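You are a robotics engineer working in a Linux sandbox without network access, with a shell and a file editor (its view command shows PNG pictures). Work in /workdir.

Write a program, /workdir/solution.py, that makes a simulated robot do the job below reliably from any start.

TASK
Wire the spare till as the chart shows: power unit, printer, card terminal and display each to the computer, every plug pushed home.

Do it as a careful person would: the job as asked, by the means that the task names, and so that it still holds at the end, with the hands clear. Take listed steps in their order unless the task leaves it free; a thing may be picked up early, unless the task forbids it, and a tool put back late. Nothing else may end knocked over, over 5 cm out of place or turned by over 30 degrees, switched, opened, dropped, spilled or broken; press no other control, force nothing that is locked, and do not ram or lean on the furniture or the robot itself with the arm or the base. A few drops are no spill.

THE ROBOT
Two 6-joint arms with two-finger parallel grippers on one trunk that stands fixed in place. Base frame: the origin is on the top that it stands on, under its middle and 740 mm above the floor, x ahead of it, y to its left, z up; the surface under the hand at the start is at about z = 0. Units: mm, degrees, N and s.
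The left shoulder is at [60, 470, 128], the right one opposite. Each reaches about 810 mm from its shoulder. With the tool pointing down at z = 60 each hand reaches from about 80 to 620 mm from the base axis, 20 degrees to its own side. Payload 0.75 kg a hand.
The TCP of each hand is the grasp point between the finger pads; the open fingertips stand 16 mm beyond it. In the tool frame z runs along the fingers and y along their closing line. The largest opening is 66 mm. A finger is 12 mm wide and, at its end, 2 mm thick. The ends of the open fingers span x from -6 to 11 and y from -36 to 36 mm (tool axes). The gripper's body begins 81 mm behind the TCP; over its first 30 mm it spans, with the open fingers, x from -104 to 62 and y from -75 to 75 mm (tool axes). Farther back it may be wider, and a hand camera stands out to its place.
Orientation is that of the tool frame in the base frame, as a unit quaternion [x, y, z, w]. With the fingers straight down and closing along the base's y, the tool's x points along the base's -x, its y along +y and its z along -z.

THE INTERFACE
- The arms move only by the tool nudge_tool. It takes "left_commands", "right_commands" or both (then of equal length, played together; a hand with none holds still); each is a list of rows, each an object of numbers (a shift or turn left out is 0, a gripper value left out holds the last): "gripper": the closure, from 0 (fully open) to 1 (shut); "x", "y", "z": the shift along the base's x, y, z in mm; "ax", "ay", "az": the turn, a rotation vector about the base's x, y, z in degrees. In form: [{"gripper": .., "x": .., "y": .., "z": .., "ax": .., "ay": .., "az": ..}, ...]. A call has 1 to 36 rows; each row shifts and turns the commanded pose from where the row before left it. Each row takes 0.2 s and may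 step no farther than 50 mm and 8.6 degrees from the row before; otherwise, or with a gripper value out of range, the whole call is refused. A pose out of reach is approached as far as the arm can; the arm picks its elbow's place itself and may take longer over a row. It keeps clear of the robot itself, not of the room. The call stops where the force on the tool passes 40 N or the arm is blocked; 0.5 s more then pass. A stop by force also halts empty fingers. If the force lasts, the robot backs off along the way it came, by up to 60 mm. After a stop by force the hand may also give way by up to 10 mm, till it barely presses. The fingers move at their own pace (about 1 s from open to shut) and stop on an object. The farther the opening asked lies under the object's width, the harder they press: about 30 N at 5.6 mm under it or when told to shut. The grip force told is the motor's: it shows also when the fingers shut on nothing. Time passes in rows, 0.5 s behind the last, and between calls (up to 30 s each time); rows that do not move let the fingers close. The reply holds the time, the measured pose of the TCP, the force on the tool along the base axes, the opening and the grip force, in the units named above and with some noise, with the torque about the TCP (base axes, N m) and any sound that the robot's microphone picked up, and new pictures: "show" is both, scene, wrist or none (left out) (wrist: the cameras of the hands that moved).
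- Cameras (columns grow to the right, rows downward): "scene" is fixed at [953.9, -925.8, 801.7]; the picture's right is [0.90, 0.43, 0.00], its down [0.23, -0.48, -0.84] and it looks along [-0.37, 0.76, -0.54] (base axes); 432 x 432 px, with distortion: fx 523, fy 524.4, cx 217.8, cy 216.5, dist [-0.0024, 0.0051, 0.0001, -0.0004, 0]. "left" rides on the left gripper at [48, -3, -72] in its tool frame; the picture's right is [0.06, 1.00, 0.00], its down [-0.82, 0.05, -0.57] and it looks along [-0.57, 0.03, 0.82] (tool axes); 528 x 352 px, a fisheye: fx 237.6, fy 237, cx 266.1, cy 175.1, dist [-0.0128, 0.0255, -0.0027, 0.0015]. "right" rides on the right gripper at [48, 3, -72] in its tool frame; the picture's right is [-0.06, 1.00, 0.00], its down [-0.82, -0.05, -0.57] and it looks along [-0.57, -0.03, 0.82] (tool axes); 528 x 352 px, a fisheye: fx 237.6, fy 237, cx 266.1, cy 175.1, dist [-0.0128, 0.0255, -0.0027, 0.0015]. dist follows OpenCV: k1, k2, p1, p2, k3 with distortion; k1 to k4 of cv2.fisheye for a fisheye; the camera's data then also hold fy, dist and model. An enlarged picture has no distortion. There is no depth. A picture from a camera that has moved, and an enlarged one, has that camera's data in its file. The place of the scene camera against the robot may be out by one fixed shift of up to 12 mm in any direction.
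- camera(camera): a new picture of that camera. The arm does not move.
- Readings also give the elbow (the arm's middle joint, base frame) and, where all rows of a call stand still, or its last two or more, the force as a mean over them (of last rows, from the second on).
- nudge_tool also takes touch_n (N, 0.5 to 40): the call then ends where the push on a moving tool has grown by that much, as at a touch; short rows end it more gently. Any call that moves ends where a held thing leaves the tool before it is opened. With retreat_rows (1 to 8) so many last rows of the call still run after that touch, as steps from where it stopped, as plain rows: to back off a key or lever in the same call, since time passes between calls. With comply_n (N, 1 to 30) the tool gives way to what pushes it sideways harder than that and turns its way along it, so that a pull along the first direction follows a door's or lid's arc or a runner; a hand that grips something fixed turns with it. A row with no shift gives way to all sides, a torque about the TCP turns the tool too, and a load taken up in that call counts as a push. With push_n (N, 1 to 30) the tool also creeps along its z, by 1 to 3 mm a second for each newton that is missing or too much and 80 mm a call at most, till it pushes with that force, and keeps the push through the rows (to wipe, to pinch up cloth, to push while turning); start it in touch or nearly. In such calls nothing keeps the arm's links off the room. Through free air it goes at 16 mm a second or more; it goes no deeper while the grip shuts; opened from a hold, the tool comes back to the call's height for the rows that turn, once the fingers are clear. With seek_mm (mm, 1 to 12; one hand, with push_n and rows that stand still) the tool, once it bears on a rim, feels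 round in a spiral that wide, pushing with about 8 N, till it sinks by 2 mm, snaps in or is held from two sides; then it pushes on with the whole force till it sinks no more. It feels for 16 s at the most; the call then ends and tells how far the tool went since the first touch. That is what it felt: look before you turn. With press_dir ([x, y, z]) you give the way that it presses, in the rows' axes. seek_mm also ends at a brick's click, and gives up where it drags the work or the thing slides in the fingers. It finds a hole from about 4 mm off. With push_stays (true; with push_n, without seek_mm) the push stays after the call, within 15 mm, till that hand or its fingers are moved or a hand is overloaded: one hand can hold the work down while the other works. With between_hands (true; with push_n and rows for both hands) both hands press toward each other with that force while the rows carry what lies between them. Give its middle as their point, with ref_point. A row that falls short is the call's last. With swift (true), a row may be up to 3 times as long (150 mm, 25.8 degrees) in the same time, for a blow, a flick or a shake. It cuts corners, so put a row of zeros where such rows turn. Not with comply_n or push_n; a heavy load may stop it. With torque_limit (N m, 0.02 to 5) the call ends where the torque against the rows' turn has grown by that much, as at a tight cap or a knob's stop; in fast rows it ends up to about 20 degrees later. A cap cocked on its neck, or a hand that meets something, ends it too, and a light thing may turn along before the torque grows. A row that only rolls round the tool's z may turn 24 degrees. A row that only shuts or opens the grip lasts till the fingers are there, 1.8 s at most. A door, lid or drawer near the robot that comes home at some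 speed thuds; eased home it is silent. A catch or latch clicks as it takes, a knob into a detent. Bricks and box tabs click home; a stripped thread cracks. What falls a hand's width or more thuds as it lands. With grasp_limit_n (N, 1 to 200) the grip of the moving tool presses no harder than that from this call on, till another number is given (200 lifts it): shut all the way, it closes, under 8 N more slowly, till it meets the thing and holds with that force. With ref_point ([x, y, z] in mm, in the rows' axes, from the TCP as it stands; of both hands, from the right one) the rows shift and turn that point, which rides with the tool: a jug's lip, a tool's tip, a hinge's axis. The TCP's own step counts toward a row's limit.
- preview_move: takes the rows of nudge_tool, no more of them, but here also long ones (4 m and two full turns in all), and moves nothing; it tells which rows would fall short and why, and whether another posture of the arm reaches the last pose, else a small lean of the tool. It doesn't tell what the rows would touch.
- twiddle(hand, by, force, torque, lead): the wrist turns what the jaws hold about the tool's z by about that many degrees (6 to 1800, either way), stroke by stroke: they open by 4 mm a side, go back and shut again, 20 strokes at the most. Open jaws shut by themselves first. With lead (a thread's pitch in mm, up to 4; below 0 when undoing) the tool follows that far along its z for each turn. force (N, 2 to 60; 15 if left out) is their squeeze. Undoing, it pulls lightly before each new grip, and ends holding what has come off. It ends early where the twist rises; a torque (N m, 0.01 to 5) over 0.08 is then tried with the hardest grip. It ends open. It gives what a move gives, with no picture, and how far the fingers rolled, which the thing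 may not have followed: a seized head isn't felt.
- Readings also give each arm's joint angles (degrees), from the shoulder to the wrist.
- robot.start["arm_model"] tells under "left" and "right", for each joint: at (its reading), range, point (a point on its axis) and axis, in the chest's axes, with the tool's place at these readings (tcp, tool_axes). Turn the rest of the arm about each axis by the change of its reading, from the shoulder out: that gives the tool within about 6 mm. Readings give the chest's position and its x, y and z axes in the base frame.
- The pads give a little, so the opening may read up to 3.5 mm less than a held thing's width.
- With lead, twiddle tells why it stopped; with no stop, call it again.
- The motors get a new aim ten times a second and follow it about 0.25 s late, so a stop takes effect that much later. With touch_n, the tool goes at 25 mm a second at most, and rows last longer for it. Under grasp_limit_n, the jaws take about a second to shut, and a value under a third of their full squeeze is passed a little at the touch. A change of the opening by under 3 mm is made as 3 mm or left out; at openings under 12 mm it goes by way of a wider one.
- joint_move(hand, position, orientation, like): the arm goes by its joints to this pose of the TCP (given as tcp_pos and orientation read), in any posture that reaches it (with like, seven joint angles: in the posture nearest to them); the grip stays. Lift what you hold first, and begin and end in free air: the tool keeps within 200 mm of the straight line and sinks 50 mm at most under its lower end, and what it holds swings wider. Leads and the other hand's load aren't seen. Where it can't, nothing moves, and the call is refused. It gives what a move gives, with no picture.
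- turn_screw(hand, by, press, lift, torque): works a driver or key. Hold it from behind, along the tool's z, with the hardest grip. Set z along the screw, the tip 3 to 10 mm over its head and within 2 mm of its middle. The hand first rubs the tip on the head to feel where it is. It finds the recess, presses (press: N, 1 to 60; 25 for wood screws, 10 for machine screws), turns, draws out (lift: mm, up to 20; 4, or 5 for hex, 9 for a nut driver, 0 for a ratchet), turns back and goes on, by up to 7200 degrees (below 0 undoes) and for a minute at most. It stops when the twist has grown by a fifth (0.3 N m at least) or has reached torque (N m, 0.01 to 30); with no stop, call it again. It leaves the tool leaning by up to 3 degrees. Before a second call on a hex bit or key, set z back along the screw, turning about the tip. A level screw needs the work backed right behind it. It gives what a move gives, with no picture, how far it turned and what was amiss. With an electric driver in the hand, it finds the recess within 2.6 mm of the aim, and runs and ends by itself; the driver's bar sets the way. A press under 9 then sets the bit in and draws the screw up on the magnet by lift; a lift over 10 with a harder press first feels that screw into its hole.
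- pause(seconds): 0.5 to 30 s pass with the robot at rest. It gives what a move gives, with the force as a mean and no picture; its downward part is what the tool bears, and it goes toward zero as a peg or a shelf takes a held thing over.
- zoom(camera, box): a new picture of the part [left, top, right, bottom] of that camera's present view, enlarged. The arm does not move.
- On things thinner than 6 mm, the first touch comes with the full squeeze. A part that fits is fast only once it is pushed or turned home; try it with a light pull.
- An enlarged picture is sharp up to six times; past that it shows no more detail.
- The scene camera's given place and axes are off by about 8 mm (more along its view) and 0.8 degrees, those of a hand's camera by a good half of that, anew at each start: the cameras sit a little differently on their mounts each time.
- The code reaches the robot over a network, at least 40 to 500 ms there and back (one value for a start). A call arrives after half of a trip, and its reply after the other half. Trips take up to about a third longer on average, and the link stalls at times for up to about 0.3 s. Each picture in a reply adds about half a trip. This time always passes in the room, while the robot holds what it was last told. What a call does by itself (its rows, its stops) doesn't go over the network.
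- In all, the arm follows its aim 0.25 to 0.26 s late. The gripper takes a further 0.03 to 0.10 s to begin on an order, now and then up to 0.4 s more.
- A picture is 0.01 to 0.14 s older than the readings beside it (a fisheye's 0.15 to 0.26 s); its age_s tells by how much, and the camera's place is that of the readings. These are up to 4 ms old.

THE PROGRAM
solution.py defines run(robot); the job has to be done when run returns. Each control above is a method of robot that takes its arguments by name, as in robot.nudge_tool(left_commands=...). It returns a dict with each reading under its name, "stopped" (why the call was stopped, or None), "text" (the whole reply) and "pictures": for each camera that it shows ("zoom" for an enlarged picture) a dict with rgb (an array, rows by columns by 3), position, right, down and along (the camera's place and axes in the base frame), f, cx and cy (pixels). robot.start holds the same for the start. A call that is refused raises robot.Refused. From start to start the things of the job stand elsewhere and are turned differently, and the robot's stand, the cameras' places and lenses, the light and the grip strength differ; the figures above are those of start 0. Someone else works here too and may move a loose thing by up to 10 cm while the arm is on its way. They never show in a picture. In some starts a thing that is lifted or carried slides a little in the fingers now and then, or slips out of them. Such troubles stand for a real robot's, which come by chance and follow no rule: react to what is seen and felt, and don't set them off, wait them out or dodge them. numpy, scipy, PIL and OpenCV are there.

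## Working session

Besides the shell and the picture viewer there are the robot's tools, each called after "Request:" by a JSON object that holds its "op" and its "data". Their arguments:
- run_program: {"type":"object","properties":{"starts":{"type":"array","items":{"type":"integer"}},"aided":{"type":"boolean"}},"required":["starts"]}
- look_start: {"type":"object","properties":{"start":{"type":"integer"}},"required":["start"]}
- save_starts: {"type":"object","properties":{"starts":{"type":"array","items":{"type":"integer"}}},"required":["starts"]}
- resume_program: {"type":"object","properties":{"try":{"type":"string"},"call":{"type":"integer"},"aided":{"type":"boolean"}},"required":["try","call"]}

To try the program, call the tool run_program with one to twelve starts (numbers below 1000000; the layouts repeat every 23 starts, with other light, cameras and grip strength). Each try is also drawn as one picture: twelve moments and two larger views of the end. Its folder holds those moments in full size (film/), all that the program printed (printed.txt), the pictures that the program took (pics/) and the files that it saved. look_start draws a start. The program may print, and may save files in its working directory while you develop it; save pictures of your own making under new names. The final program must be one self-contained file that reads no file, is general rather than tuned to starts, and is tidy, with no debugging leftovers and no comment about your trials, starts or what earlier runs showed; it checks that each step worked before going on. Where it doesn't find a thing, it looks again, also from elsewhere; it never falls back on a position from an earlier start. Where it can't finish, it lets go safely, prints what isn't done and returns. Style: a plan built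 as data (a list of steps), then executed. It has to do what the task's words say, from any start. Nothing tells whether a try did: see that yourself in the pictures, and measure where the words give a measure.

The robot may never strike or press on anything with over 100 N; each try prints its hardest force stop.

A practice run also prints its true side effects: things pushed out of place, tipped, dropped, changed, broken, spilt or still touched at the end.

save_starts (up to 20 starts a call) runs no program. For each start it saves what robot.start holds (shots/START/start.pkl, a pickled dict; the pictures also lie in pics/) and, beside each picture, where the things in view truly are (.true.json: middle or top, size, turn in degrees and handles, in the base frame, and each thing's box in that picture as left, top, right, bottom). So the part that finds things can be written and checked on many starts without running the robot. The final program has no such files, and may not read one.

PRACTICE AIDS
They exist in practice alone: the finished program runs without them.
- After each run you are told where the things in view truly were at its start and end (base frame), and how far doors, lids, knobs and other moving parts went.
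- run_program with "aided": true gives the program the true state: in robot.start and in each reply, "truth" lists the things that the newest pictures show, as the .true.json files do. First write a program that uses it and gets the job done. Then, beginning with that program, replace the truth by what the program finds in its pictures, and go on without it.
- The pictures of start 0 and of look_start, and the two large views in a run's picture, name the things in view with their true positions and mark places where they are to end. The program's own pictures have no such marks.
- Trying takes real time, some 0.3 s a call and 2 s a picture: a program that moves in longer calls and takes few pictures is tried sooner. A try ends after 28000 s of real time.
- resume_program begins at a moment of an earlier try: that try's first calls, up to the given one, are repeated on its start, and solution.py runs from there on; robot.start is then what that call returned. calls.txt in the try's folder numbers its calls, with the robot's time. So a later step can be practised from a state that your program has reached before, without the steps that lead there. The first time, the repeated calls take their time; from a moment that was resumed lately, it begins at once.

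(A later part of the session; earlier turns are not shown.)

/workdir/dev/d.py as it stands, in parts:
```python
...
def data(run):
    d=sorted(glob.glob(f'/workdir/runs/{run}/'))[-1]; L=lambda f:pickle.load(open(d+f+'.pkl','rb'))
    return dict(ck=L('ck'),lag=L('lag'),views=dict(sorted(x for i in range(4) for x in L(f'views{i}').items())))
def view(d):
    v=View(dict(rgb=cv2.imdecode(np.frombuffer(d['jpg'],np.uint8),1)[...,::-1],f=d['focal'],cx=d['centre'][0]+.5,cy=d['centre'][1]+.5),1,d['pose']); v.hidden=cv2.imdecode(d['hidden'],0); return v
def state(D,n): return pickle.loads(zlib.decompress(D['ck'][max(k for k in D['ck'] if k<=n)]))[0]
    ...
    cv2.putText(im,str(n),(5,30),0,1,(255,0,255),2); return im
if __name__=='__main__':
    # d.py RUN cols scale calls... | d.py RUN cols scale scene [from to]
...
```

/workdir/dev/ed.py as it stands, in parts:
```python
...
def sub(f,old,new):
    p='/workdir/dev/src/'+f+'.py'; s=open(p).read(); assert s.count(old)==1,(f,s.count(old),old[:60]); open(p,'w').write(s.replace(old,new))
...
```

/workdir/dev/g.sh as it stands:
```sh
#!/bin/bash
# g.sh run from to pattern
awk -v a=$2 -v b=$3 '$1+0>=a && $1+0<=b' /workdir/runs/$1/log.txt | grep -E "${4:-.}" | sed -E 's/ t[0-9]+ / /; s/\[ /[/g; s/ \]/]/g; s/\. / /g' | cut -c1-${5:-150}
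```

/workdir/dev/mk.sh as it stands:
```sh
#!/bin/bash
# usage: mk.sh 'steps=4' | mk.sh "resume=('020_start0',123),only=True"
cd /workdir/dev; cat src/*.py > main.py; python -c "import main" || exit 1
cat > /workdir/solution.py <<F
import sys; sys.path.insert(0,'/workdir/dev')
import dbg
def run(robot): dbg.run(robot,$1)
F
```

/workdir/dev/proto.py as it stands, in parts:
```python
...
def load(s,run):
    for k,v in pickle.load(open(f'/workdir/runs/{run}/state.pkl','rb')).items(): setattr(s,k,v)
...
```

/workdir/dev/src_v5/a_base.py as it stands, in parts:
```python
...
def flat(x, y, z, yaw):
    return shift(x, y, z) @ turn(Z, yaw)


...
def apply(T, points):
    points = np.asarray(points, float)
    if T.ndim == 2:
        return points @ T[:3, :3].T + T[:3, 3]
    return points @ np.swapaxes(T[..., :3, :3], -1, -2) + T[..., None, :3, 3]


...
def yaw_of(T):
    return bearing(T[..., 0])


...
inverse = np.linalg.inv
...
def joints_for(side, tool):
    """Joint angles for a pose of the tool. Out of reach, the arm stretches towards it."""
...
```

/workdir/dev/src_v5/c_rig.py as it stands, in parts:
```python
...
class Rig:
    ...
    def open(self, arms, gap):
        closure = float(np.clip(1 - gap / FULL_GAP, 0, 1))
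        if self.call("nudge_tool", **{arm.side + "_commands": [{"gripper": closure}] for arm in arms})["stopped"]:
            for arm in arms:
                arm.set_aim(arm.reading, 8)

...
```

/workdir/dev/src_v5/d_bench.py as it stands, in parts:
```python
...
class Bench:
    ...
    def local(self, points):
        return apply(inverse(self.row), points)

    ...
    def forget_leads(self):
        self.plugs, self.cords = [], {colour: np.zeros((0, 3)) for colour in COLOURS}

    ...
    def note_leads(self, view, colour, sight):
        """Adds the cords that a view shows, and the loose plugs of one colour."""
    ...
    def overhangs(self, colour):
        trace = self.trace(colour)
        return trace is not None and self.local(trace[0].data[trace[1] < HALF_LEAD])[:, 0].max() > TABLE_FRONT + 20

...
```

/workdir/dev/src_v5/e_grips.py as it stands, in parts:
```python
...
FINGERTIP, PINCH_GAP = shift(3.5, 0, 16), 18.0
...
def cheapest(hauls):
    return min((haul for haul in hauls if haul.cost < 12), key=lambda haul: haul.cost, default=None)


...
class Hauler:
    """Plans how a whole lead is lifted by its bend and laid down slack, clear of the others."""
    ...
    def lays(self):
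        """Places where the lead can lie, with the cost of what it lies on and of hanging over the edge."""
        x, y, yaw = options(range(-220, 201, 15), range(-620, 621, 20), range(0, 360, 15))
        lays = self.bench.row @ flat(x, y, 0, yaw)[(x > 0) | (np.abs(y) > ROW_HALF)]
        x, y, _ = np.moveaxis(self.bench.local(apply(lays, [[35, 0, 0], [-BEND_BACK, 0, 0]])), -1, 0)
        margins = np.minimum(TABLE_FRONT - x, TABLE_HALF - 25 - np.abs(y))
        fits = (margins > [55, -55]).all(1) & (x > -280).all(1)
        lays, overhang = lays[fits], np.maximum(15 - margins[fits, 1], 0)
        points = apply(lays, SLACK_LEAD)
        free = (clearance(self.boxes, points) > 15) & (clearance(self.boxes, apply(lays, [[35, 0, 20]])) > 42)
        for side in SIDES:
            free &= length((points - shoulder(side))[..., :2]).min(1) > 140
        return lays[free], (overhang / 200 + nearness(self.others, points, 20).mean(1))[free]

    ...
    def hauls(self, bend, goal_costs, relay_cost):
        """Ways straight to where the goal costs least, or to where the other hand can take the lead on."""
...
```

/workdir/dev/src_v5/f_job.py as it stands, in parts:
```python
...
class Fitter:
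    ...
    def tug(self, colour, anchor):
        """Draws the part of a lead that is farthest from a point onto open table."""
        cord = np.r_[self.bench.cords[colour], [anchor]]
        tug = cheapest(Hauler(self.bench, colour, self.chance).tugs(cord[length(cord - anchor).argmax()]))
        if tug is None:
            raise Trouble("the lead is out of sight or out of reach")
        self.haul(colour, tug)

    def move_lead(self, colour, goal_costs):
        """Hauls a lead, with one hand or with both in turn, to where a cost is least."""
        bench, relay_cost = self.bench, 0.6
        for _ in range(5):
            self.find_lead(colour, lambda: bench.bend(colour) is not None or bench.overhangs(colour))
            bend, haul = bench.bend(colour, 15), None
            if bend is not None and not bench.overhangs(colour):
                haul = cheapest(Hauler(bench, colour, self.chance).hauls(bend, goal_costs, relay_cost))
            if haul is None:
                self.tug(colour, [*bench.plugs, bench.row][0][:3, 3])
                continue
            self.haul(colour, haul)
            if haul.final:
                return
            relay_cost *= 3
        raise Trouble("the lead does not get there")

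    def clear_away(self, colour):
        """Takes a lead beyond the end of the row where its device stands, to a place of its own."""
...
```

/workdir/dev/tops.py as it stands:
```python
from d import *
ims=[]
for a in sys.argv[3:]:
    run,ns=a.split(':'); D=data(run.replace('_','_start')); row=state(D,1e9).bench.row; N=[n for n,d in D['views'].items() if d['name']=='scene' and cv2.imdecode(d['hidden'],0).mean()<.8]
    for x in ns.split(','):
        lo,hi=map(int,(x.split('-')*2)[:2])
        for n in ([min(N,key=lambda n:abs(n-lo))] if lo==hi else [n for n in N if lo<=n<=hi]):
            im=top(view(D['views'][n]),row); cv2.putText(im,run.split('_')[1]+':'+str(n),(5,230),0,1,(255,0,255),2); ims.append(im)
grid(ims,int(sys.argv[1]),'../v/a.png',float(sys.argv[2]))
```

View /workdir/v/a.png

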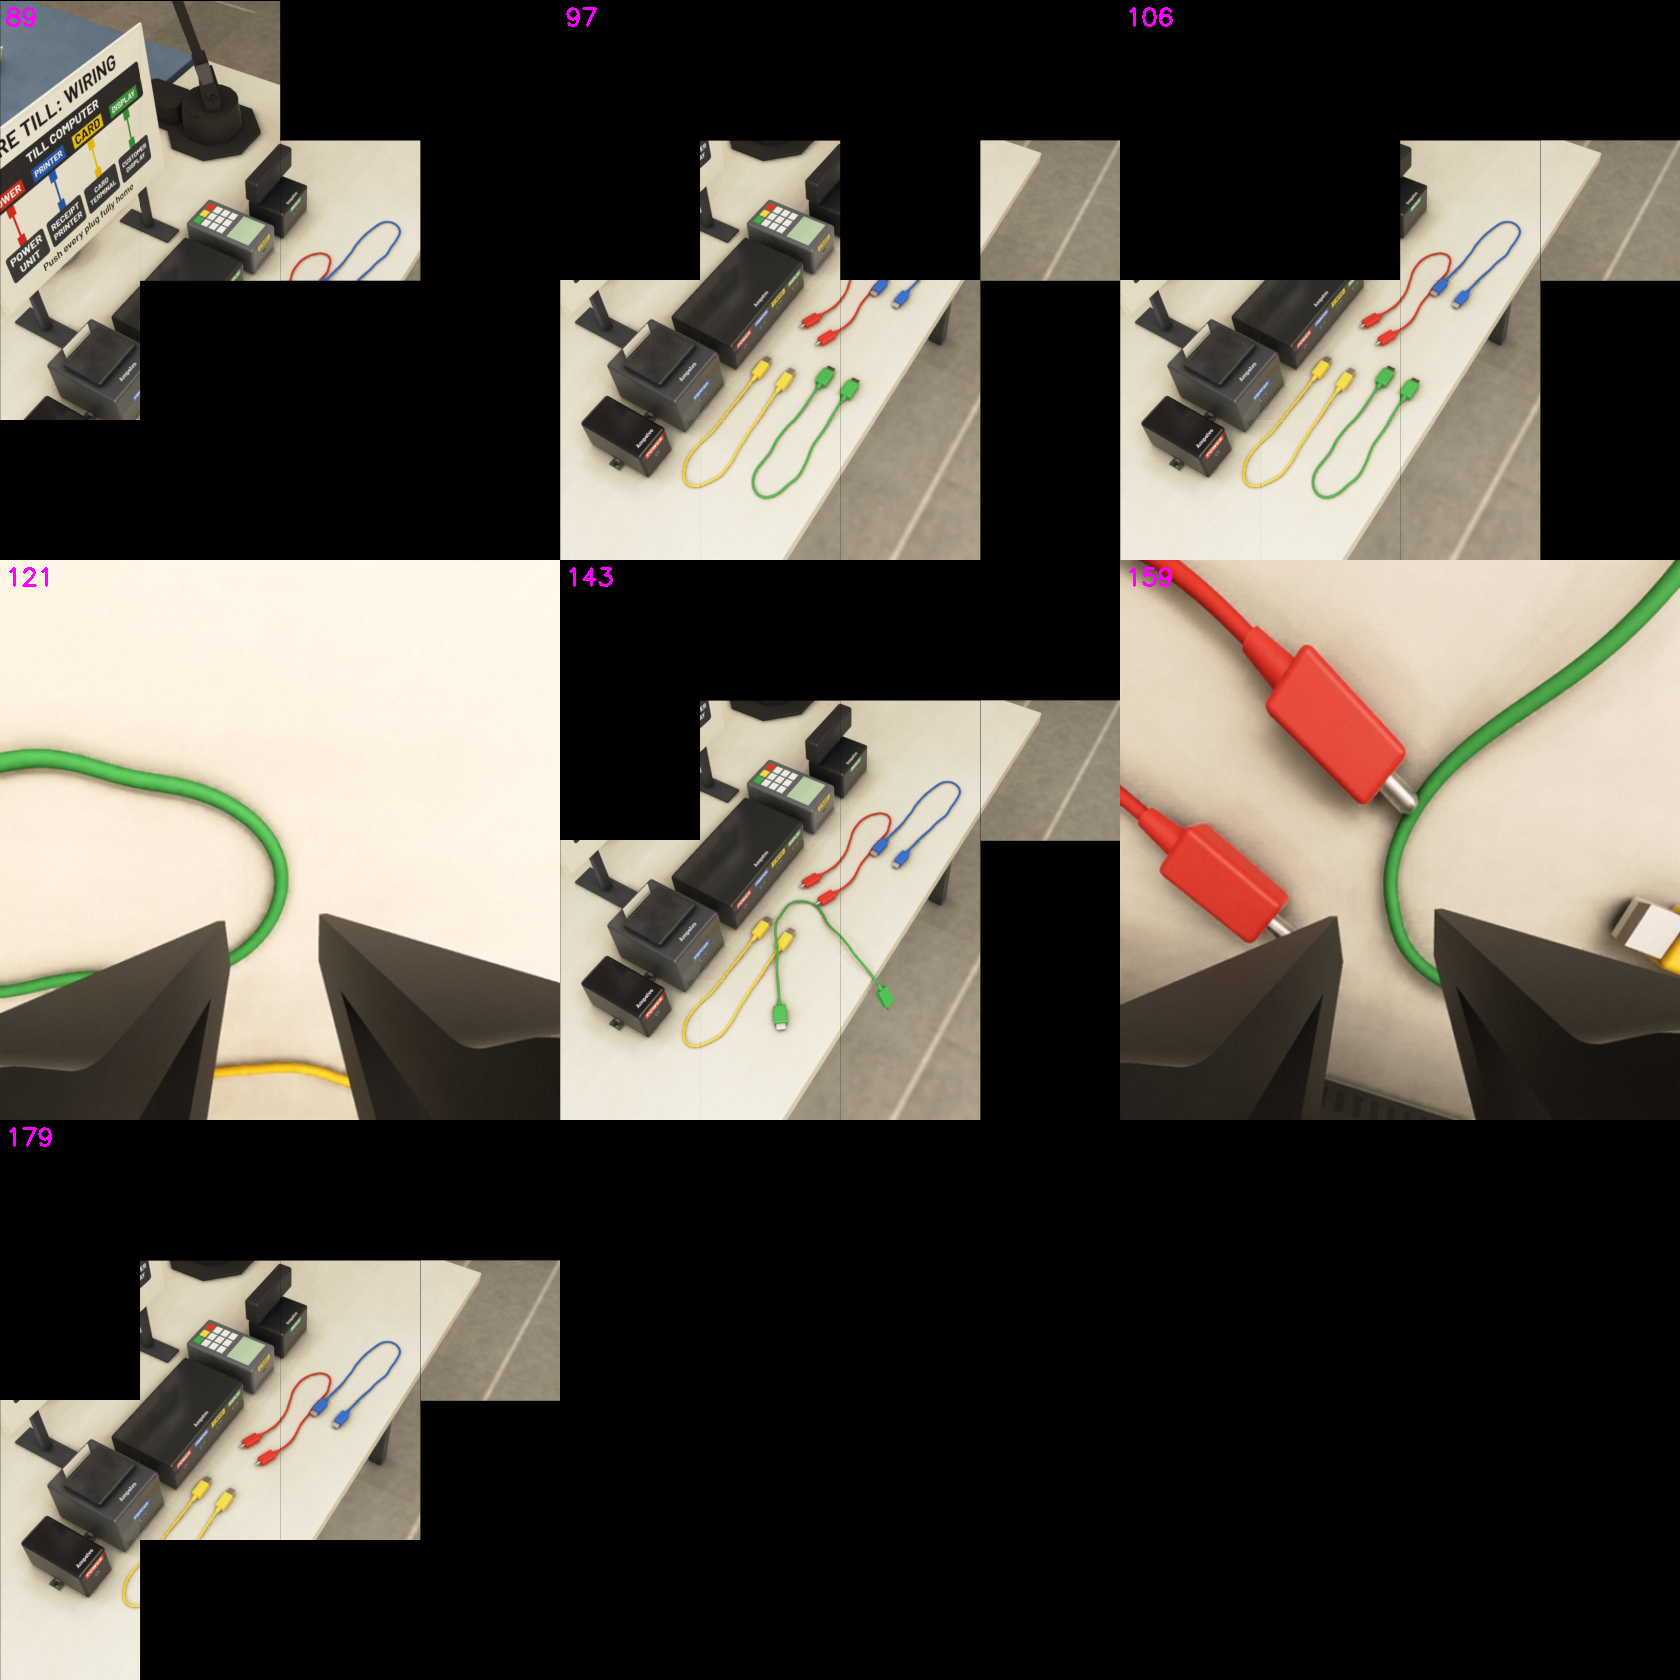

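```bash
cd /workdir/dev; cat lay.py; echo ----; cat lay2.py; echo ---; cat s.py; ls ../runs | tr '\n' ' ' | tail -c 2500
```

```text
from u import *
from scipy.optimize import least_squares
HUE={'red':(170,8),'yellow':(17,32),'green':(45,80),'blue':(100,120)}
def blobs(rgb,c):
    big=cv2.resize(rgb,None,fx=3,fy=3,interpolation=cv2.INTER_CUBIC)
    h,s,v=cv2.split(cv2.cvtColor(big,cv2.COLOR_RGB2HSV))
    a,b=HUE[c]; m=((h>=a)&(h<=b)) if a<b else ((h>=a)|(h<=b))
    ch=big.max(2).astype(int)-big.min(2)
    m&=(s>(130 if c=='yellow' else 70))&(ch>30)
    m=cv2.morphologyEx(m.astype(np.uint8),cv2.MORPH_CLOSE,np.ones((5,5)))
    m=cv2.morphologyEx(m,cv2.MORPH_OPEN,cv2.getStructuringElement(cv2.MORPH_ELLIPSE,(6,6)))
    n,l,st,cen=cv2.connectedComponentsWithStats(m)
    out=[]
    for i in range(1,n):
        if st[i,4]<40: continue
        ring=cv2.dilate((l==i).astype(np.uint8),np.ones((15,15)))-cv2.dilate((l==i).astype(np.uint8),np.ones((7,7)))
        out.append(((cen[i]+.5)/3-.5,st[i,4]/9,np.median(v[ring>0])))
    return out
for i in range(23):
    p=start(i)['pictures']['scene']; T=truth(i)
    res=[]
    for c in HUE:
        for uv,a,bg in blobs(p['rgb'],c):
            P=hit(p,*uv,2,52)
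            if bg<110 and abs(P[1])<600 and (350<P[0]<460 if i!=9 else 150<P[0]<250): res.append((int(P[1]),int(P[0]),c[0]))
    ch=[t for t in T if 'chart' in t['name']][0]
    a=np.radians(ch['yaw']); d=np.array([np.cos(a),np.sin(a)])*215; c=np.array(ch['centre'][:2])
    e1=c-d-[60,-470]; e2=c+d-[60,470]
    print(i,' '.join(f'{c}({x},{y})' for y,x,c in sorted(res)),'| R d%.0f a%.0f  L d%.0f a%.0f'%(np.hypot(*e1),np.degrees(np.arctan2(e1[1],e1[0])),np.hypot(*e2),-np.degrees(np.arctan2(e2[1],e2[0]))))
----
from u import *
for i in range(23):
    T=truth(i); o=''
    for c in ('red','blue','yellow','green'):
        P=sorted({tuple(t['centre'][:2])+(int((t['yaw']+90)%360),) for t in T if t['name']==c+' plug'})
        o+=' '+c[0].upper()+' '.join('%d,%d/%d'%p for p in P)
    print(i,o)
print({t['name'] for i in range(23) for t in truth(i)})
---
import sys,glob,re
for d in sorted(glob.glob('/workdir/runs/'+sys.argv[1]),key=lambda d:(d.split('_start')[0],int(d.split('start')[1]))):
    o=''
    for l in open(d+'/log.txt'):
        w=l.split()
        if len(w)<3: continue
        if w[2]=='==': o+=' |%s:'%w[4]
        elif w[2]=='PICK': o+=w[3][0]
        elif w[2]=='HAUL': o+=w[3][0].upper()
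        elif w[2]=='LOOK': o+='?'
        elif w[2]=='withdraw': o+='w'
        elif w[2]=='PLUG': o+='I'
        elif w[2]=='push': f=w[3]; o+=('*'+f if 'snap' in l and '*' not in o.split('I')[-1] else '')
        elif w[2]=='!' and 'stopped' in l: o+='B' if 'blocked' in l else 'F' if 'force' in l else 'S'
        elif w[2]=='PRINT': o+='(%s %s)'%(w[0],'ND' if 'Not done' in l else l.split(': ',1)[-1].strip().replace('the ','')[:26])
        elif w[2].startswith('Traceback'): o+=' CRASH '+l[-200:]
        elif w[2]=='END': o+=' '+' '.join(w[:2]+w[4:5]+w[6:])
    print(d.split('start')[1],re.sub(r' \|\d+:(?= )','',o.replace('0:??????','0:')).replace(' |0:?????? |1: |2:',''))
004_start20 005_start13 005_start19 005_start3 005_start9 006_start0 007_start20 008_start20 009_start23 009_start24 009_start25 009_start26 009_start27 009_start28 009_start29 009_start30 009_start31 009_start32 009_start33 009_start34 010_start0 011_start0 012_start19 013_start19 014_start19 015_start19 016_start19 017_start19 018_start15 018_start3 018_start7 019_start13 020_start0 021_start0 022_start0 022_start16 022_start19 022_start2 022_start3 022_start7 023_start19 024_start19 025_start0 025_start19 025_start3 025_start6 026_start1 026_start13 026_start17 026_start18 026_start20 026_start8 026_start9 027_start3 028_start1 028_start17 028_start3 029_start1 029_start17 029_start3 030_start1 030_start13 030_start17 030_start2 030_start20 030_start21 030_start3 030_start6 030_start8 030_start9 031_start13 032_start13 033_start9 034_start23 034_start26 034_start27 034_start30 034_start31 034_start32 034_start33 034_start36 034_start39 034_start41 034_start42 034_start44 037_start42 037_start44 038_start24 038_start25 038_start28 038_start29 038_start34 038_start35 038_start36 038_start37 038_start38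 038_start39 038_start43 038_start45 039_start35 040_start35 041_start200 041_start201 
```

```bash
cd /workdir/dev; cat > sp.py <<'E'
from d import *
import re
from multiprocessing import Pool
def one(d):
    out=[]; D=data(d.split('/')[-1]); N=[n for n,v in D['views'].items() if v['name']=='scene' and cv2.imdecode(v['hidden'],0).mean()<.8]
    for l in open(d+'/log.txt'):
        if ' HAUL ' not in l or 'TUG' in l: continue
        w=l.split(); n=int(w[0]); c=w[4]; A=[np.array(x.split(),float) for x in re.findall(r'\[(.*?)\]',l)]
        m=[k for k in N if n<k<n+45]
        if not m: continue
        b=state(D,m[0]).bench; v=view(D['views'][m[0]]); b.forget_leads(); b.note_leads(v,c,np.inf)
        lay=flat(A[2][0],A[2][1],0,A[2][2]); P=[np.r_[(inverse(lay)@p)[:2,3],yaw_of(inverse(lay)@p)] for p in b.plugs]
        loc=inverse(b.row)@lay
        out.append(dict(run=d.split('/')[-1].replace('start',''),n=n,m=m[0],arm=w[3],c=c,pinch=A[1],lay=np.r_[loc[:2,3],yaw_of(loc)],P=P,final=w[-1],xmax=np.percentile(b.local(b.cords[c])[:,0],99) if len(b.cords[c]) else 0))
    return out
if __name__=='__main__':
    runs=[d for p in sys.argv[1:] for d in sorted(glob.glob('/workdir/runs/'+p))]
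    R=sum(Pool().map(one,runs),[]); pickle.dump(R,open('sp.pkl','wb')); print(len(R))
E
nproc; time python sp.py '034*' '037*' '038*'
```

```text
2multiprocessing.pool.RemoteTraceback: 
"""
Traceback (most recent call last):
  File "/workdir/dev/sp.py", line 5, in one
    out=[]; D=data(d.split('/')[-1]); N=[n for n,v in D['views'].items() if v['name']=='scene' and cv2.imdecode(v['hidden'],0).mean()<.8]
              ~~~~^^^^^^^^^^^^^^^^^^
  File "/workdir/dev/d.py", line 9, in data
    return dict(ck=L('ck'),lag=L('lag'),views=dict(sorted(x for i in range(4) for x in L(f'views{i}').items())))
                   ~^^^^^^
  File "/workdir/dev/d.py", line 8, in <lambda>
    d=sorted(glob.glob(f'/workdir/runs/{run}/'))[-1]; L=lambda f:pickle.load(open(d+f+'.pkl','rb'))
                                                                             ~~~~^^^^^^^^^^^^^^^^^
FileNotFoundError: [Errno 2] No such file or directory: '/workdir/runs/034_start31/ck.pkl'
"""

The above exception was the direct cause of the following exception:

Traceback (most recent call last):
  File "/workdir/dev/sp.py", line 18, in <module>
    R=sum(Pool().map(one,runs),[]); pickle.dump(R,open('sp.pkl','wb')); print(len(R))
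          ~~~~~~~~~~^^^^^^^^^^
FileNotFoundError: [Errno 2] No such file or directory: '/workdir/runs/034_start31/ck.pkl'

real	0m43.219s
user	1m0.307s
sys	0m13.324s
```

```bash
cd /workdir/dev; sed -i "s|'/workdir/runs/'+p))\]|'/workdir/runs/'+p)) if glob.glob(d+'/ck.pkl')]|" sp.py; time python sp.py '034*' '037*' '038*'; cat > sp2.py <<'E'
import pickle,numpy as np
np.set_printoptions(precision=0,suppress=True,linewidth=200)
R=pickle.load(open('sp.pkl','rb'))
Y=np.array([abs(p[1]) for r in R for p in r['P']]); X=np.array([p[0] for r in R for p in r['P']])
print(len(Y),'|y|',np.percentile(Y,[50,75,90,95,98,99,100]),'x',np.percentile(X,[0,2,10,50,90,98,100]))
for r in R:
    if r['xmax']>235 or any(abs(p[1])>70 for p in r['P']): print(r['run'],r['n'],r['m'],r['arm'][0],r['c'],r['pinch'],r['lay'],r['final'][0],*r['P'],int(r['xmax']))
print('lay x',np.percentile([r['lay'][0] for r in R if r['final']=='False'],[0,25,50,75,90,100]),np.percentile([r['lay'][0] for r in R if r['final']=='True'],[0,25,50,75,90,100]))
E
python sp2.py
```

```text
145
272 |y| [29. 38. 45. 49. 58. 68. 80.] x [-66. -22. -13.  -5.   2.   7. 112.]
037_42 419 454 r red [ 5. 90.  0.] [ 110. -280.  120.] T [-3. 27. -0.] [-14. -28.   2.] 236
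037_42 771 803 l green [24. 90.  0.] [  65.  260. -135.] T [9. 4. 2.] [-27.  42. -12.] 238
037_44 361 395 r red [ 3. 90.  0.] [  80. -260.  135.] T [-6. 25. -1.] [-11. -33.   0.] 251
037_44 502 533 r blue [  3. -90.   0.] [  80. -160.  120.] T [ -8. -75. -20.] [-15. -47. -24.] 211
037_44 719 750 l yellow [-4. 90.  0.] [  80.  140. -135.] T [-6. 33. -5.] [ -9. -17.   6.] 256
038_24 284 317 r blue [12. 90.  0.] [  80. -120.  135.] T [ -6. -37.  -5.] [ 2.  7. -8.] 243
038_24 452 485 r red [-13.  90.   0.] [  95. -260.  135.] T [ -9. -21.  23.] [-12.  24.  20.] 264
038_24 585 616 l yellow [ 4. 90.  0.] [  80.  120. -135.] T [ -9. -12.   6.] [-6. 42.  2.] 258
038_25 188 219 l yellow [ 2. 90.  0.] [170. 420. -75.] T 251
038_25 251 293 r red [ 9. 90.  0.] [  80. -260.  135.] T [-8. 27. -2.] [ -8. -22.   0.] 247
038_25 418 450 r blue [ 7. 90.  0.] [  95. -160.  135.] T [-0. 18. -4.] [ -4. -26.  -1.] 260
038_25 559 590 l yellow [-53. -90.   0.] [  80.  140. -135.] T [-17.  29.   0.] [-19.  -1.  -5.] 242
038_28 421 463 r red [-5. 90.  0.] [  95. -260.  135.] T [-13. -29.   3.] [-2. 29.  2.] 266
038_29 185 215 l yellow [-4. 90.  0.] [ 65. 440. -60.] T [ -4. -34.   0.] 267
038_29 397 427 r red [ -9. -90.  12.] [ 170. -120.  105.] T [-6. 29. -1.] [ -5. -43.  -4.] 255
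038_34 549 582 l yellow [-1. 90.  0.] [  80.  120. -135.] T [-12. -12.   6.] [-7. 44.  5.] 258
038_35 546 579 l yellow [-4. 90.  0.] [  80.  120. -135.] T [-7. 10. 13.] [-4. 47.  5.] 254
038_36 152 184 r yellow [-17.  90.   0.] [  65. -160. -105.] F [ 1. 39.  5.] [ -4. -31.   5.] 274
038_36 184 214 l yellow [ -1.  90. -12.] [ 20. 440. -60.] T [-1.  4. -4.] [  3. -40.   2.] 274
038_36 555 587 l yellow [28. 90.  0.] [  80.  120. -135.] T [-6. 20. -3.] [-16. -28.  -2.] 274
038_36 712 742 l green [19. 90.  0.] [  95.  240. -120.] T [ 3. -8.  0.] 235
038_37 115 150 l green [-10.  90. -12.] [170. 440. -60.] T [ 65. -47. -31.] [112.  -7. -30.] 240
038_37 341 372 r red [ 9. 90.  0.] [  80. -260.  135.] T [-10. -35.  11.] [-13.  22.  12.] 247
038_38 255 286 r blue [ 16. -90. -12.] [ 110. -140.  120.] T [-9. 30. -1.] [ -7. -24.  -1.] 237
038_38 552 586 l yellow [-8. 90.  0.] [  80.  180. -120.] T [-12.  80.  -5.] [-16.   1.  -7.] 207
038_38 730 761 l green [ 1. 90.  0.] [  65.  260. -135.] T [-11.  48.  -6.] [ -1. -16.   1.] 239
038_39 315 345 r red [ -9. -90.  12.] [  80. -260.  135.] T [-15.  43. -15.] [ -8. -29. -12.] 235
038_43 226 258 r blue [-1. 90.  0.] [  95. -140.  135.] T [-6. 33.  3.] [  1. -13.   4.] 266
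038_43 386 417 r red [-9. 90.  0.] [  95. -260.  135.] T [-7. 26. 12.] [-10. -34.  11.] 269
038_43 512 543 l yellow [ 5. 90.  0.] [  80.  180. -135.] T [-6. -6. -8.] [ -6.  50. -11.] 252
038_45 423 455 r red [-0. 90.  0.] [  95. -260.  135.] T [-6. 29.  1.] [ -4. -19.   3.] 264
038_45 557 591 l yellow [-12.  90.   0.] [  80.  120. -135.] T [-10.  -9.  -2.] [-3. 47. -3.] 249
038_45 729 761 l green [-1. 90.  0.] [  95.  240. -120.] T [-11.  71.  12.] [  1. -20.   1.] 227
lay x [ 35.  65.  65.  95. 125. 170.] [-55.  80.  80.  95. 145. 170.]
real	0m44.321s
user	1m4.442s
sys	0m14.446s
```

```bash
cd /workdir/dev; cat ed.py; cat > /tmp/e.py <<'E'
from ed import *
sub('f_job','''            bend, haul = bench.bend(colour, 15), None
            if bend is not None and not bench.overhangs(colour):
                haul = cheapest(Hauler(bench, colour, self.chance).hauls(bend, goal_costs, relay_cost))
            if haul is None:
''','''            if bench.overhangs(colour):
                self.tug(colour, apply(bench.row, [-1e5, 0, 0]))
                continue
            bend, haul = bench.bend(colour, 15), None
            if bend is not None:
                haul = cheapest(Hauler(bench, colour, self.chance).hauls(bend, goal_costs, relay_cost))
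            if haul is None:
''')
E
PYTHONPATH=. python /tmp/e.py; ./mk.sh 'steps=5'
```

```text
import re
def sub(f,old,new):
    p='/workdir/dev/src/'+f+'.py'; s=open(p).read(); assert s.count(old)==1,(f,s.count(old),old[:60]); open(p,'w').write(s.replace(old,new))
def redef(f,name,new):
    "replace a whole def (method or function)"
    p='/workdir/dev/src/'+f+'.py'; L=open(p).read().split('\n'); I=[i for i,l in enumerate(L) if re.match(r'(    )?def '+re.escape(name)+r'[(,)]',l)]; assert len(I)==1,(name,I); i=I[0]
    ind=len(L[i])-len(L[i].lstrip()); j=i+1
    while j<len(L) and (not L[j].strip() or len(L[j])-len(L[j].lstrip())>ind): j+=1
    k=j
    while not L[k-1].strip(): k-=1
    L[i:(k if new.strip() else j)]=new.strip('\n').split('\n') if new.strip() else []; open(p,'w').write('\n'.join(L))
```

Request:
{"op": "run_program", "data": {"starts": [200], "aided": true}}

```text
start 200: the program ran to its end; ended at 530 s after 304 calls; force stops 0; side effects: spare green lead a on the floor; spare green lead b on the floor; picture: runs/042_start200/film.png
truly, at the start (base frame, mm): red lead middle [466.0, 161.0, 3.0]; red plug middle [474.0, 25.0, 6.0], turned 157.0 degrees; red plug middle [430.0, 44.0, 6.0], turned 157.0 degrees; blue lead middle [536.0, 303.0, 3.0]; blue plug middle [547.0, 171.0, 6.0], turned 174.0 degrees; blue plug middle [499.0, 176.0, 6.0], turned 174.0 degrees; yellow lead middle [436.0, -219.0, 3.0]; yellow plug middle [459.0, -87.0, 6.0], turned 0.0 degrees; yellow plug middle [411.0, -88.0, 6.0], turned 0.0 degrees; green lead middle [538.0, -179.0, 3.0]; green plug middle [562.0, -49.0, 6.0], turned 0.0 degrees; green plug middle [514.0, -49.0, 6.0], turned 0.0 degrees; wiring chart middle [139.0, 6.0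, 210.0], turned 92.0 degrees
truly, at the end (base frame, mm): red lead middle [466.0, 161.0, 3.0]; red plug middle [474.0, 25.0, 6.0], turned 157.0 degrees; red plug middle [430.0, 44.0, 6.0], turned 157.0 degrees; blue lead middle [536.0, 303.0, 3.0]; blue plug middle [547.0, 171.0, 6.0], turned 174.0 degrees; blue plug middle [499.0, 176.0, 6.0], turned 174.0 degrees; yellow lead middle [436.0, -219.0, 3.0]; yellow plug middle [459.0, -87.0, 6.0], turned 0.0 degrees; yellow plug middle [411.0, -88.0, 6.0], turned 0.0 degrees; green lead middle [649.0, 62.0, -736.0]; green plug middle [812.0, 205.0, -734.0], turned 132.0 degrees
```

```bash
cd /workdir/dev; python s.py '042*'; grep -v 'cal \|plugfit\|CK' ../runs/042_start200/log.txt | tail -22 | cut -c1-200; python tops.py 2 1.0 042_200:90-220
```

```text
200  |4:R?????????(161 lead is out of sight or ou)?????????(205 lead is out of sight or ou)?????????(249 lead is out of sight or ou)?????????(293 lead is out of sight or ou)(295 ND) 304 t527 408 45 filled 0
260 t438 survey green () (1124 1058 1203 0)
260 t438 LOOK [421.3 -12.9 0. ]
263 t448 survey green () (1268 1058 2419 0)
263 t448 LOOK [ 579.9 -206.4 0. ]
266 t455 survey green () (1268 1058 3053 0)
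266 t455 LOOK [ 497.8 -114.8 0. ]
269 t462 survey green () (1268 1058 4279 0)
269 t462 LOOK [495.5 -97.5 0. ]
272 t466 survey green () (1268 1058 5059 0)
272 t466 LOOK [ 496. -297.5 0. ]
275 t470 survey green () (1268 1058 5241 0)
275 t470 LOOK [495.1 102.5 0. ]
280 t487 survey green () (1993 1983 5241 19)
280 t487 LOOK [ 496.4 -497.4 0. ]
285 t501 survey green () (1993 1983 5643 19)
285 t501 LOOK [494.6 302.5 0. ]
290 t514 survey green () (1993 2439 5643 31)
290 t514 LOOK [494.2 502.5 0. ]
293 t522 survey green () (1993 2439 5643 31)
293 t522 PRINT Setback in trying to clear the green lead away: the lead is out of sight or out of reach
295 t527 PRINT Not done
304 t527 END real 408 cpu 45 filled 0
```

View /workdir/v/a.png

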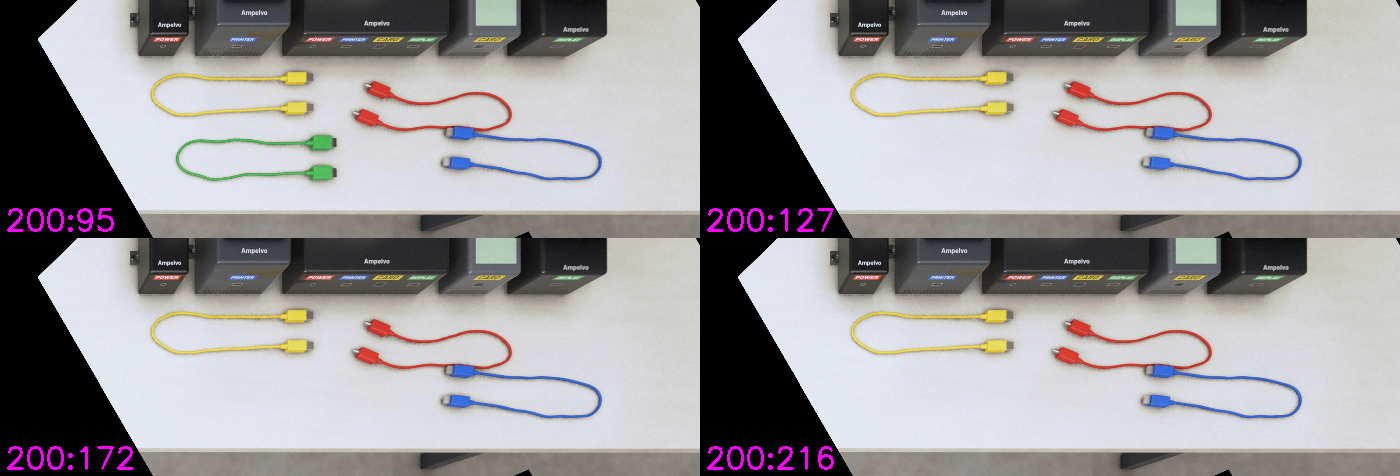

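```bash
cd /workdir/dev; ./g.sh 042_start200 90 130 '.' 200; ls ../runs/042_start200/film; cat > /tmp/p.py <<'E'
from d import *
D=data('042_start200'); F=state(D,95); b=F.bench
class Stop(Exception): pass
def haul(c,h):
    arm=h.pinch.arm
    for T in [*h.pinch.lift,*h.swing,*h.laying]: print((T@FINGERTIP)[:3,3].round(), b.local((T@FINGERTIP)[:3,3]).round(), joints_for(arm.side,T).round(), T[:3,0].round(2))
    print(h.lay,h.pinch.off); raise Stop
F.haul=haul; F.find_lead=lambda *a:1
try: F.clear_away('green')
except Stop: pass
E
PYTHONPATH=. python /tmp/p.py
```

```text
95 survey green ([515 -46 90.] [563 -46 90.]) (1125 1060 1205 1120)
95 CK step
95 HAUL right green 1.49 0.10 [537.8 -272.9] [-1.5 90 0.] to [546 -197 300.] False
101 cord [0 0 0.] 0.79
110 pinched 3.00 [1.6 4.8 -1.2] [-1.3 1.2 6.2]
117 ! thud, thud
118 cal 43 [-9.4 8.4 5.6 -0.2 -0.5 -0.1 -1.1 0.1 0 3.3 -0.1 1 -0.1 0.1 -0 0.5 -0.2 2.1] [375.3 2.3 0.1] [-310.5 -195.6 179.8 299.7]
127 survey green () (1125 1058 1203 0)
127 LOOK [421.3 -12.9 0.]
00_0s.png
01_31s.png
02_61s.png
03_80s.png
04_108s.png
05_138s.png
06_179s.png
07_225s.png
08_286s.png
09_346s.png
10_431s.png
11_530s.pngTraceback (most recent call last):
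  File "/tmp/p.py", line 1, in <module>
    from d import *
  File "/workdir/dev/d.py", line 1, in <module>
    import sys,glob,pickle,zlib,cv2,numpy as np
ModuleNotFoundError: No module named 'cv2'
```

View /workdir/runs/042_start200/film.png

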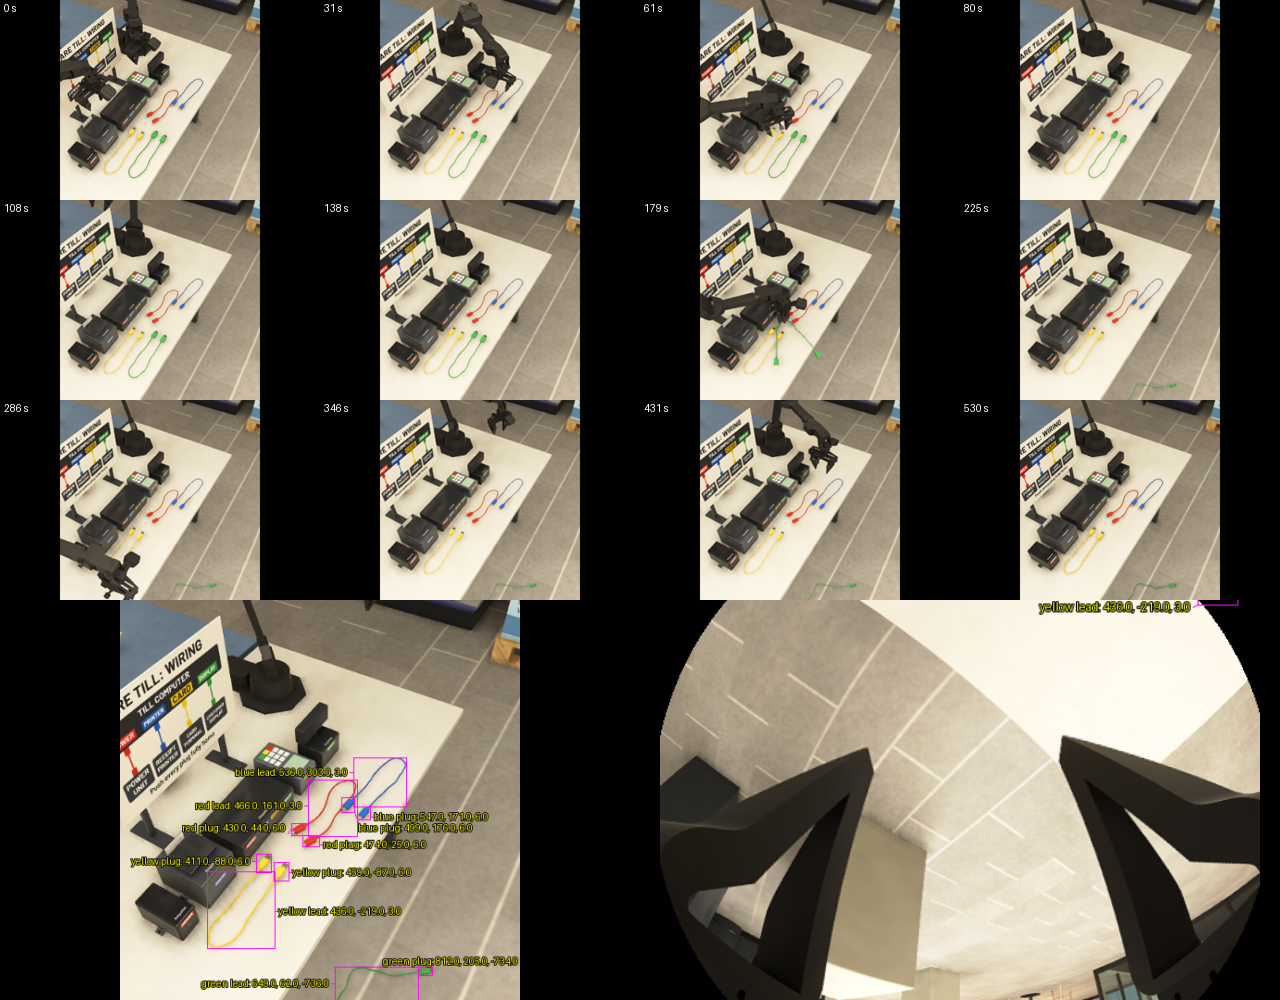

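```bash
cd /workdir/dev; cp /tmp/p.py p1.py; python p1.py; python - <<'E'
import pickle,numpy as np,collections
np.set_printoptions(precision=0,suppress=True,linewidth=200)
R=pickle.load(open('sp.pkl','rb'))
for r in R:
    x=r['lay'][0]+35*np.cos(np.radians(r['lay'][2]))
    if x>125: print(r['run'],r['n'],r['arm'][0],r['c'],r['pinch'],r['lay'],int(x),r['final'][0],*r['P'],int(r['xmax']))
E
cat plan.py
```

```text
[ 538. -273.    0.] [ 162. -276.    0.] [  23.   39.   73.    0.   69. -157.] [ 1.   -0.01 -0.  ]
[ 538. -273.   42.] [ 162. -276.   42.] [  23.   36.   69.    0.   75. -157.] [ 1.   -0.01 -0.  ]
[ 537. -248.  140.] [ 162. -251.  140.] [  25.   36.   50.    0.   94. -154.] [ 1.   -0.01 -0.  ]
[ 537. -203.  230.] [ 161. -206.  230.] [  29.   33.   39.   -0.   96. -150.] [ 0.98 -0.02  0.18]
[ 536. -163.  305.] [ 161. -166.  305.] [  33.   27.   39.   -0.   86. -146.] [ 0.92 -0.07  0.4 ]
[ 536. -163.  305.] [ 161. -166.  305.] [  33.   27.   39.   -0.   86. -146.] [ 0.92 -0.07  0.4 ]
[ 565. -230.  305.] [ 189. -233.  305.] [25. 26. 39. -0. 86. -3.] [-0.77 -0.43 -0.48]
[ 565. -230.  305.] [ 189. -233.  305.] [25. 26. 39. -0. 86. -3.] [-0.77 -0.43 -0.48]
[ 565. -230.  250.] [ 189. -233.  250.] [25. 31. 39. -0. 90. -3.] [-0.83 -0.45 -0.34]
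[ 536. -180.  218.] [ 160. -183.  218.] [31. 35. 39.  0. 92.  3.] [-0.85 -0.46 -0.25]
[ 501. -119.  180.] [ 125. -122.  180.] [38. 38. 39.  0. 92. 10.] [-0.86 -0.47 -0.19]
[471. -69. 138.] [ 96. -72. 138.] [44. 43. 39.  0. 90. 16.] [-0.87 -0.47 -0.15]
[448. -30.  90.] [ 73. -32.  90.] [48. 48. 39.  0. 86. 20.] [-0.87 -0.47 -0.13]
[435.  -7.  45.] [60. -9. 45.] [51. 52. 39.  0. 82. 22.] [-0.87 -0.47 -0.11]
[431.  -0.   8.] [56. -3.  8.] [52. 56. 39.  0. 80. 23.] [-0.88 -0.47 -0.09]
[[   0.5     0.86    0.    545.73]
 [  -0.86    0.5     0.   -197.34]
 [   0.      0.      1.      0.  ]
 [   0.      0.      0.      1.  ]] -1.5419743653154683
037_42 93 r green [ -8. -90.   0.] [140. -40. -75.] 149 F [-1. -6. 14.] [ 7. 32. 15.] 185
037_42 192 l yellow [ -0. -90.   0.] [170. 440. -60.] 187 T [ -5. -32.  -4.] 153
038_24 126 l yellow [  2. -90.  12.] [155. 400. -60.] 172 T [-1. 21. -4.] [ -8. -49.  -2.] 182
038_24 252 l blue [10. 90.  0.] [125. 240.  75.] 133 F [-1.  2. -6.] [ -7. -50.  -7.] 178
038_25 188 l yellow [ 2. 90.  0.] [170. 420. -75.] 179 T 251
038_29 92 r green [ 0. 90.  0.] [ 170. -140.  -75.] 179 F [-0. 52.  5.] [ -4. -24.   3.] 232
038_29 125 l green [  4.  90. -12.] [170. 420. -75.] 179 T 0
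038_29 397 r red [ -9. -90.  12.] [ 170. -120.  105.] 160 T [-6. 29. -1.] [ -5. -43.  -4.] 255
038_35 125 l green [  2. -90.   0.] [140. 400. -60.] 157 T [  8. -29. -10.] [  3.  24. -13.] 173
038_37 115 l green [-10.  90. -12.] [170. 440. -60.] 187 T [ 65. -47. -31.] [112.  -7. -30.] 240
038_37 150 l green [11. 90.  0.] [155. 440. -60.] 172 T [  4. -31.  -1.] [-12.  23.  -9.] 178
038_37 241 l blue [ 5. 90.  0.] [125. 200.  75.] 134 F [ -2. -40.  -1.] [ -1.  21. -14.] 172
038_37 310 l red [ 6. 90. 12.] [125. 200.  75.] 134 F [ -7. -41.  14.] [-18.  24.  17.] 170
038_39 93 r green [ 1. 90.  0.] [ 170. -200.  -60.] 186 F [ -4. -15.   7.] [-3. 37.  2.] 210
038_39 219 l blue [ 2. 90.  0.] [140. 180.  75.] 149 F [ 1. 21. -5.] [ -1. -37.   0.] 184
038_43 105 l green [ -6.  90. -12.] [155. 400. -30.] 184 T [ -0. -15.  -6.] [ -3. -40.   4.] 157
038_43 166 l yellow [-8. 90.  0.] [155. 460. -45.] 179 T [ -1.   0. -18.] [ -7. -36. -14.] 165
038_43 355 l red [10. 90.  0.] [125. 280.  75.] 133 F [ -4. -46.   1.] [-13.  13.   0.] 176
038_45 223 l blue [  0. -90.   0.] [125. 260.  90.] 125 F [  1. -42.  -3.] [-7. 19. -3.] 175
"""offline: plan a whole job with ideal leads"""
from d import *
import u,time,copy
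YC=dict(zip(range(23),[0,-50,-50,-100,-50,-50,-50,-50,-50,-50,-50,-50,-50,-50,0,-100,0,-50,-50,-150,-100,50,-50]))
xyy=lambda p:'%d,%d/%d'%(*p[:2,3],yaw_of(p)%360)
class R: pass
def shape(lay):
    a=np.radians(np.arange(-90,91,3)); P=np.r_[lattice(range(-203,15),(-25,25),[2]),np.c_[-203-25*np.cos(a),25*np.sin(a),0*a+2]]
    return 2*np.unique(((apply(lay,P)[:,None]+lattice((-1.5,0,1.5),(-1.5,0,1.5),[0])).reshape(-1,3)/2).round(),axis=0)
def vee(A,B):
    a,b=apply(A,[-50,0,0]),apply(B,[-50,0,0]); n=unit(np.cross(b-a,[0,0,1])); n*=-np.sign(n@(A[:3,0]+B[:3,0])); m=(a+b)/2+n*np.sqrt(max(185**2-length(b-a)**2/4,0))
    return np.concatenate([np.linspace(p,q,80) for p,q in ((A[:3,3],a),(a,m),(m,b),(b,B[:3,3]))])*[1,1,0]
def job(i):
    r=R(); r.start=u.start(i); F=Fitter(r); b=F.bench; T=u.truth(i); o=f'{i}:'
    b.row=flat(375 if i in(6,16) else 425,YC[i],0,0) if i!=9 else flat(175,-50,0,180); b.chart=CHART_ASIDE if i!=9 else flat(430,0,0,180)
    for c,y in zip(COLOURS,(-310,-195,180,300)): b.along[Socket(c,DEVICES[c])]=y
    L={}
    for c in COLOURS:
        P=np.array([[*t['centre'][:2],(t['yaw']+90)%360] for t in T if t['name']==c+' plug']).mean(0); L[c]=flat(P[0],P[1],0,P[2]); b.cords[c]=shape(L[c])
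    def find(c,found): b.plugs=[L[c]@shift(0,s*25,6) for s in (1,-1)]; return found()
    def haul(c,h):
        nonlocal o
        if h.lay is None: o+=' TUG'; h=h._replace(lay=shift(*(h.laying[-1]-h.pinch.lift[0])[:2,3])@L[c])
        o+=f' {h.pinch.arm.side[0].upper()}{h.pinch.cost:.1f}/{h.cost:.1f}>{xyy(h.lay)}'; L[c]=h.lay; b.cords[c]=shape(h.lay)
    F.find_lead=find; F.haul=haul
    try:
        near=('red','blue') if i in (2,20,19,0) else ('blue','red')
        for c in ('green','yellow')+near[:int(b.cramped)]: F.clear_away(c)
        for c in (near[::-1] if b.cramped else near)+('yellow','green'):
            o+='\n   '+c[0]; F.lay_out(c); find(c,lambda:1)
            for k in range(5):
                if not b.loose(c): break
                ro=Router(b,c,F.chance); m=ro.next_move(0.6)
                if m is None: raise Trouble('no move')
                P=ro.loose_plugs(); mate=ro.mate[m.socket]; s=ro.side[m.socket]; other=P.get(mate,b.seated_pose(mate))
                o+=' '+m.arm.side[0]+'(%d %d %d %d)'%m.grip[1:]
                if m.spots is None: b.filled.add(m.socket); new=b.seated_pose(m.socket); del P[m.socket]; o+=m.socket.device[:4]
                else:
                    h=hold_of(c,m.grip); t=ro.set_down(m.arm,h,joints_for(m.arm.side,gripping(c,m.plug,m.grip))[5],*m.spots)[1]@inverse(h); new=P[m.socket]=sprung(flat(*t[:2,3],6,yaw_of(t)),other,s); o+=xyy(t)
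                if mate in P: other=P[mate]=sprung(other,new,-s)
                b.plugs=list(P.values()); b.cords[c]=vee(new,other)
    except Trouble as t: o+=' TROUBLE '+str(t)
    return o
if __name__=='__main__':
    import multiprocessing as mp; t=time.time()
    for o in mp.Pool(2).imap(job,map(int,sys.argv[1:])): print(o)
    print(time.time()-t)
```

```bash
cd /workdir/dev; cat > e.py <<'E'
from ed import *
sub('e_grips','''        fits = (margins > [55, -55]).all(1) & (x > -280).all(1)
        lays, overhang = lays[fits], np.maximum(15 - margins[fits, 1], 0)
''','''        fits = (margins > [92, -55]).all(1) & (x > -280).all(1)  # a plug over the edge would drag its lead down
        lays, overhang = lays[fits], np.maximum([130, 15] - margins[fits], 0).sum(1)
''')
E
python e.py; ./mk.sh ''; python plan.py $(seq 0 22) > plan.txt; grep -c . plan.txt; grep -n 'TROUBLE\|TUG' plan.txt | cut -c1-200; grep '^[0-9]*:' plan.txt | cut -c1-220
```

```text
Still running in the background as job /tmp/bash_jobs.1000/6bf5087350b7 (pid 2854).
```

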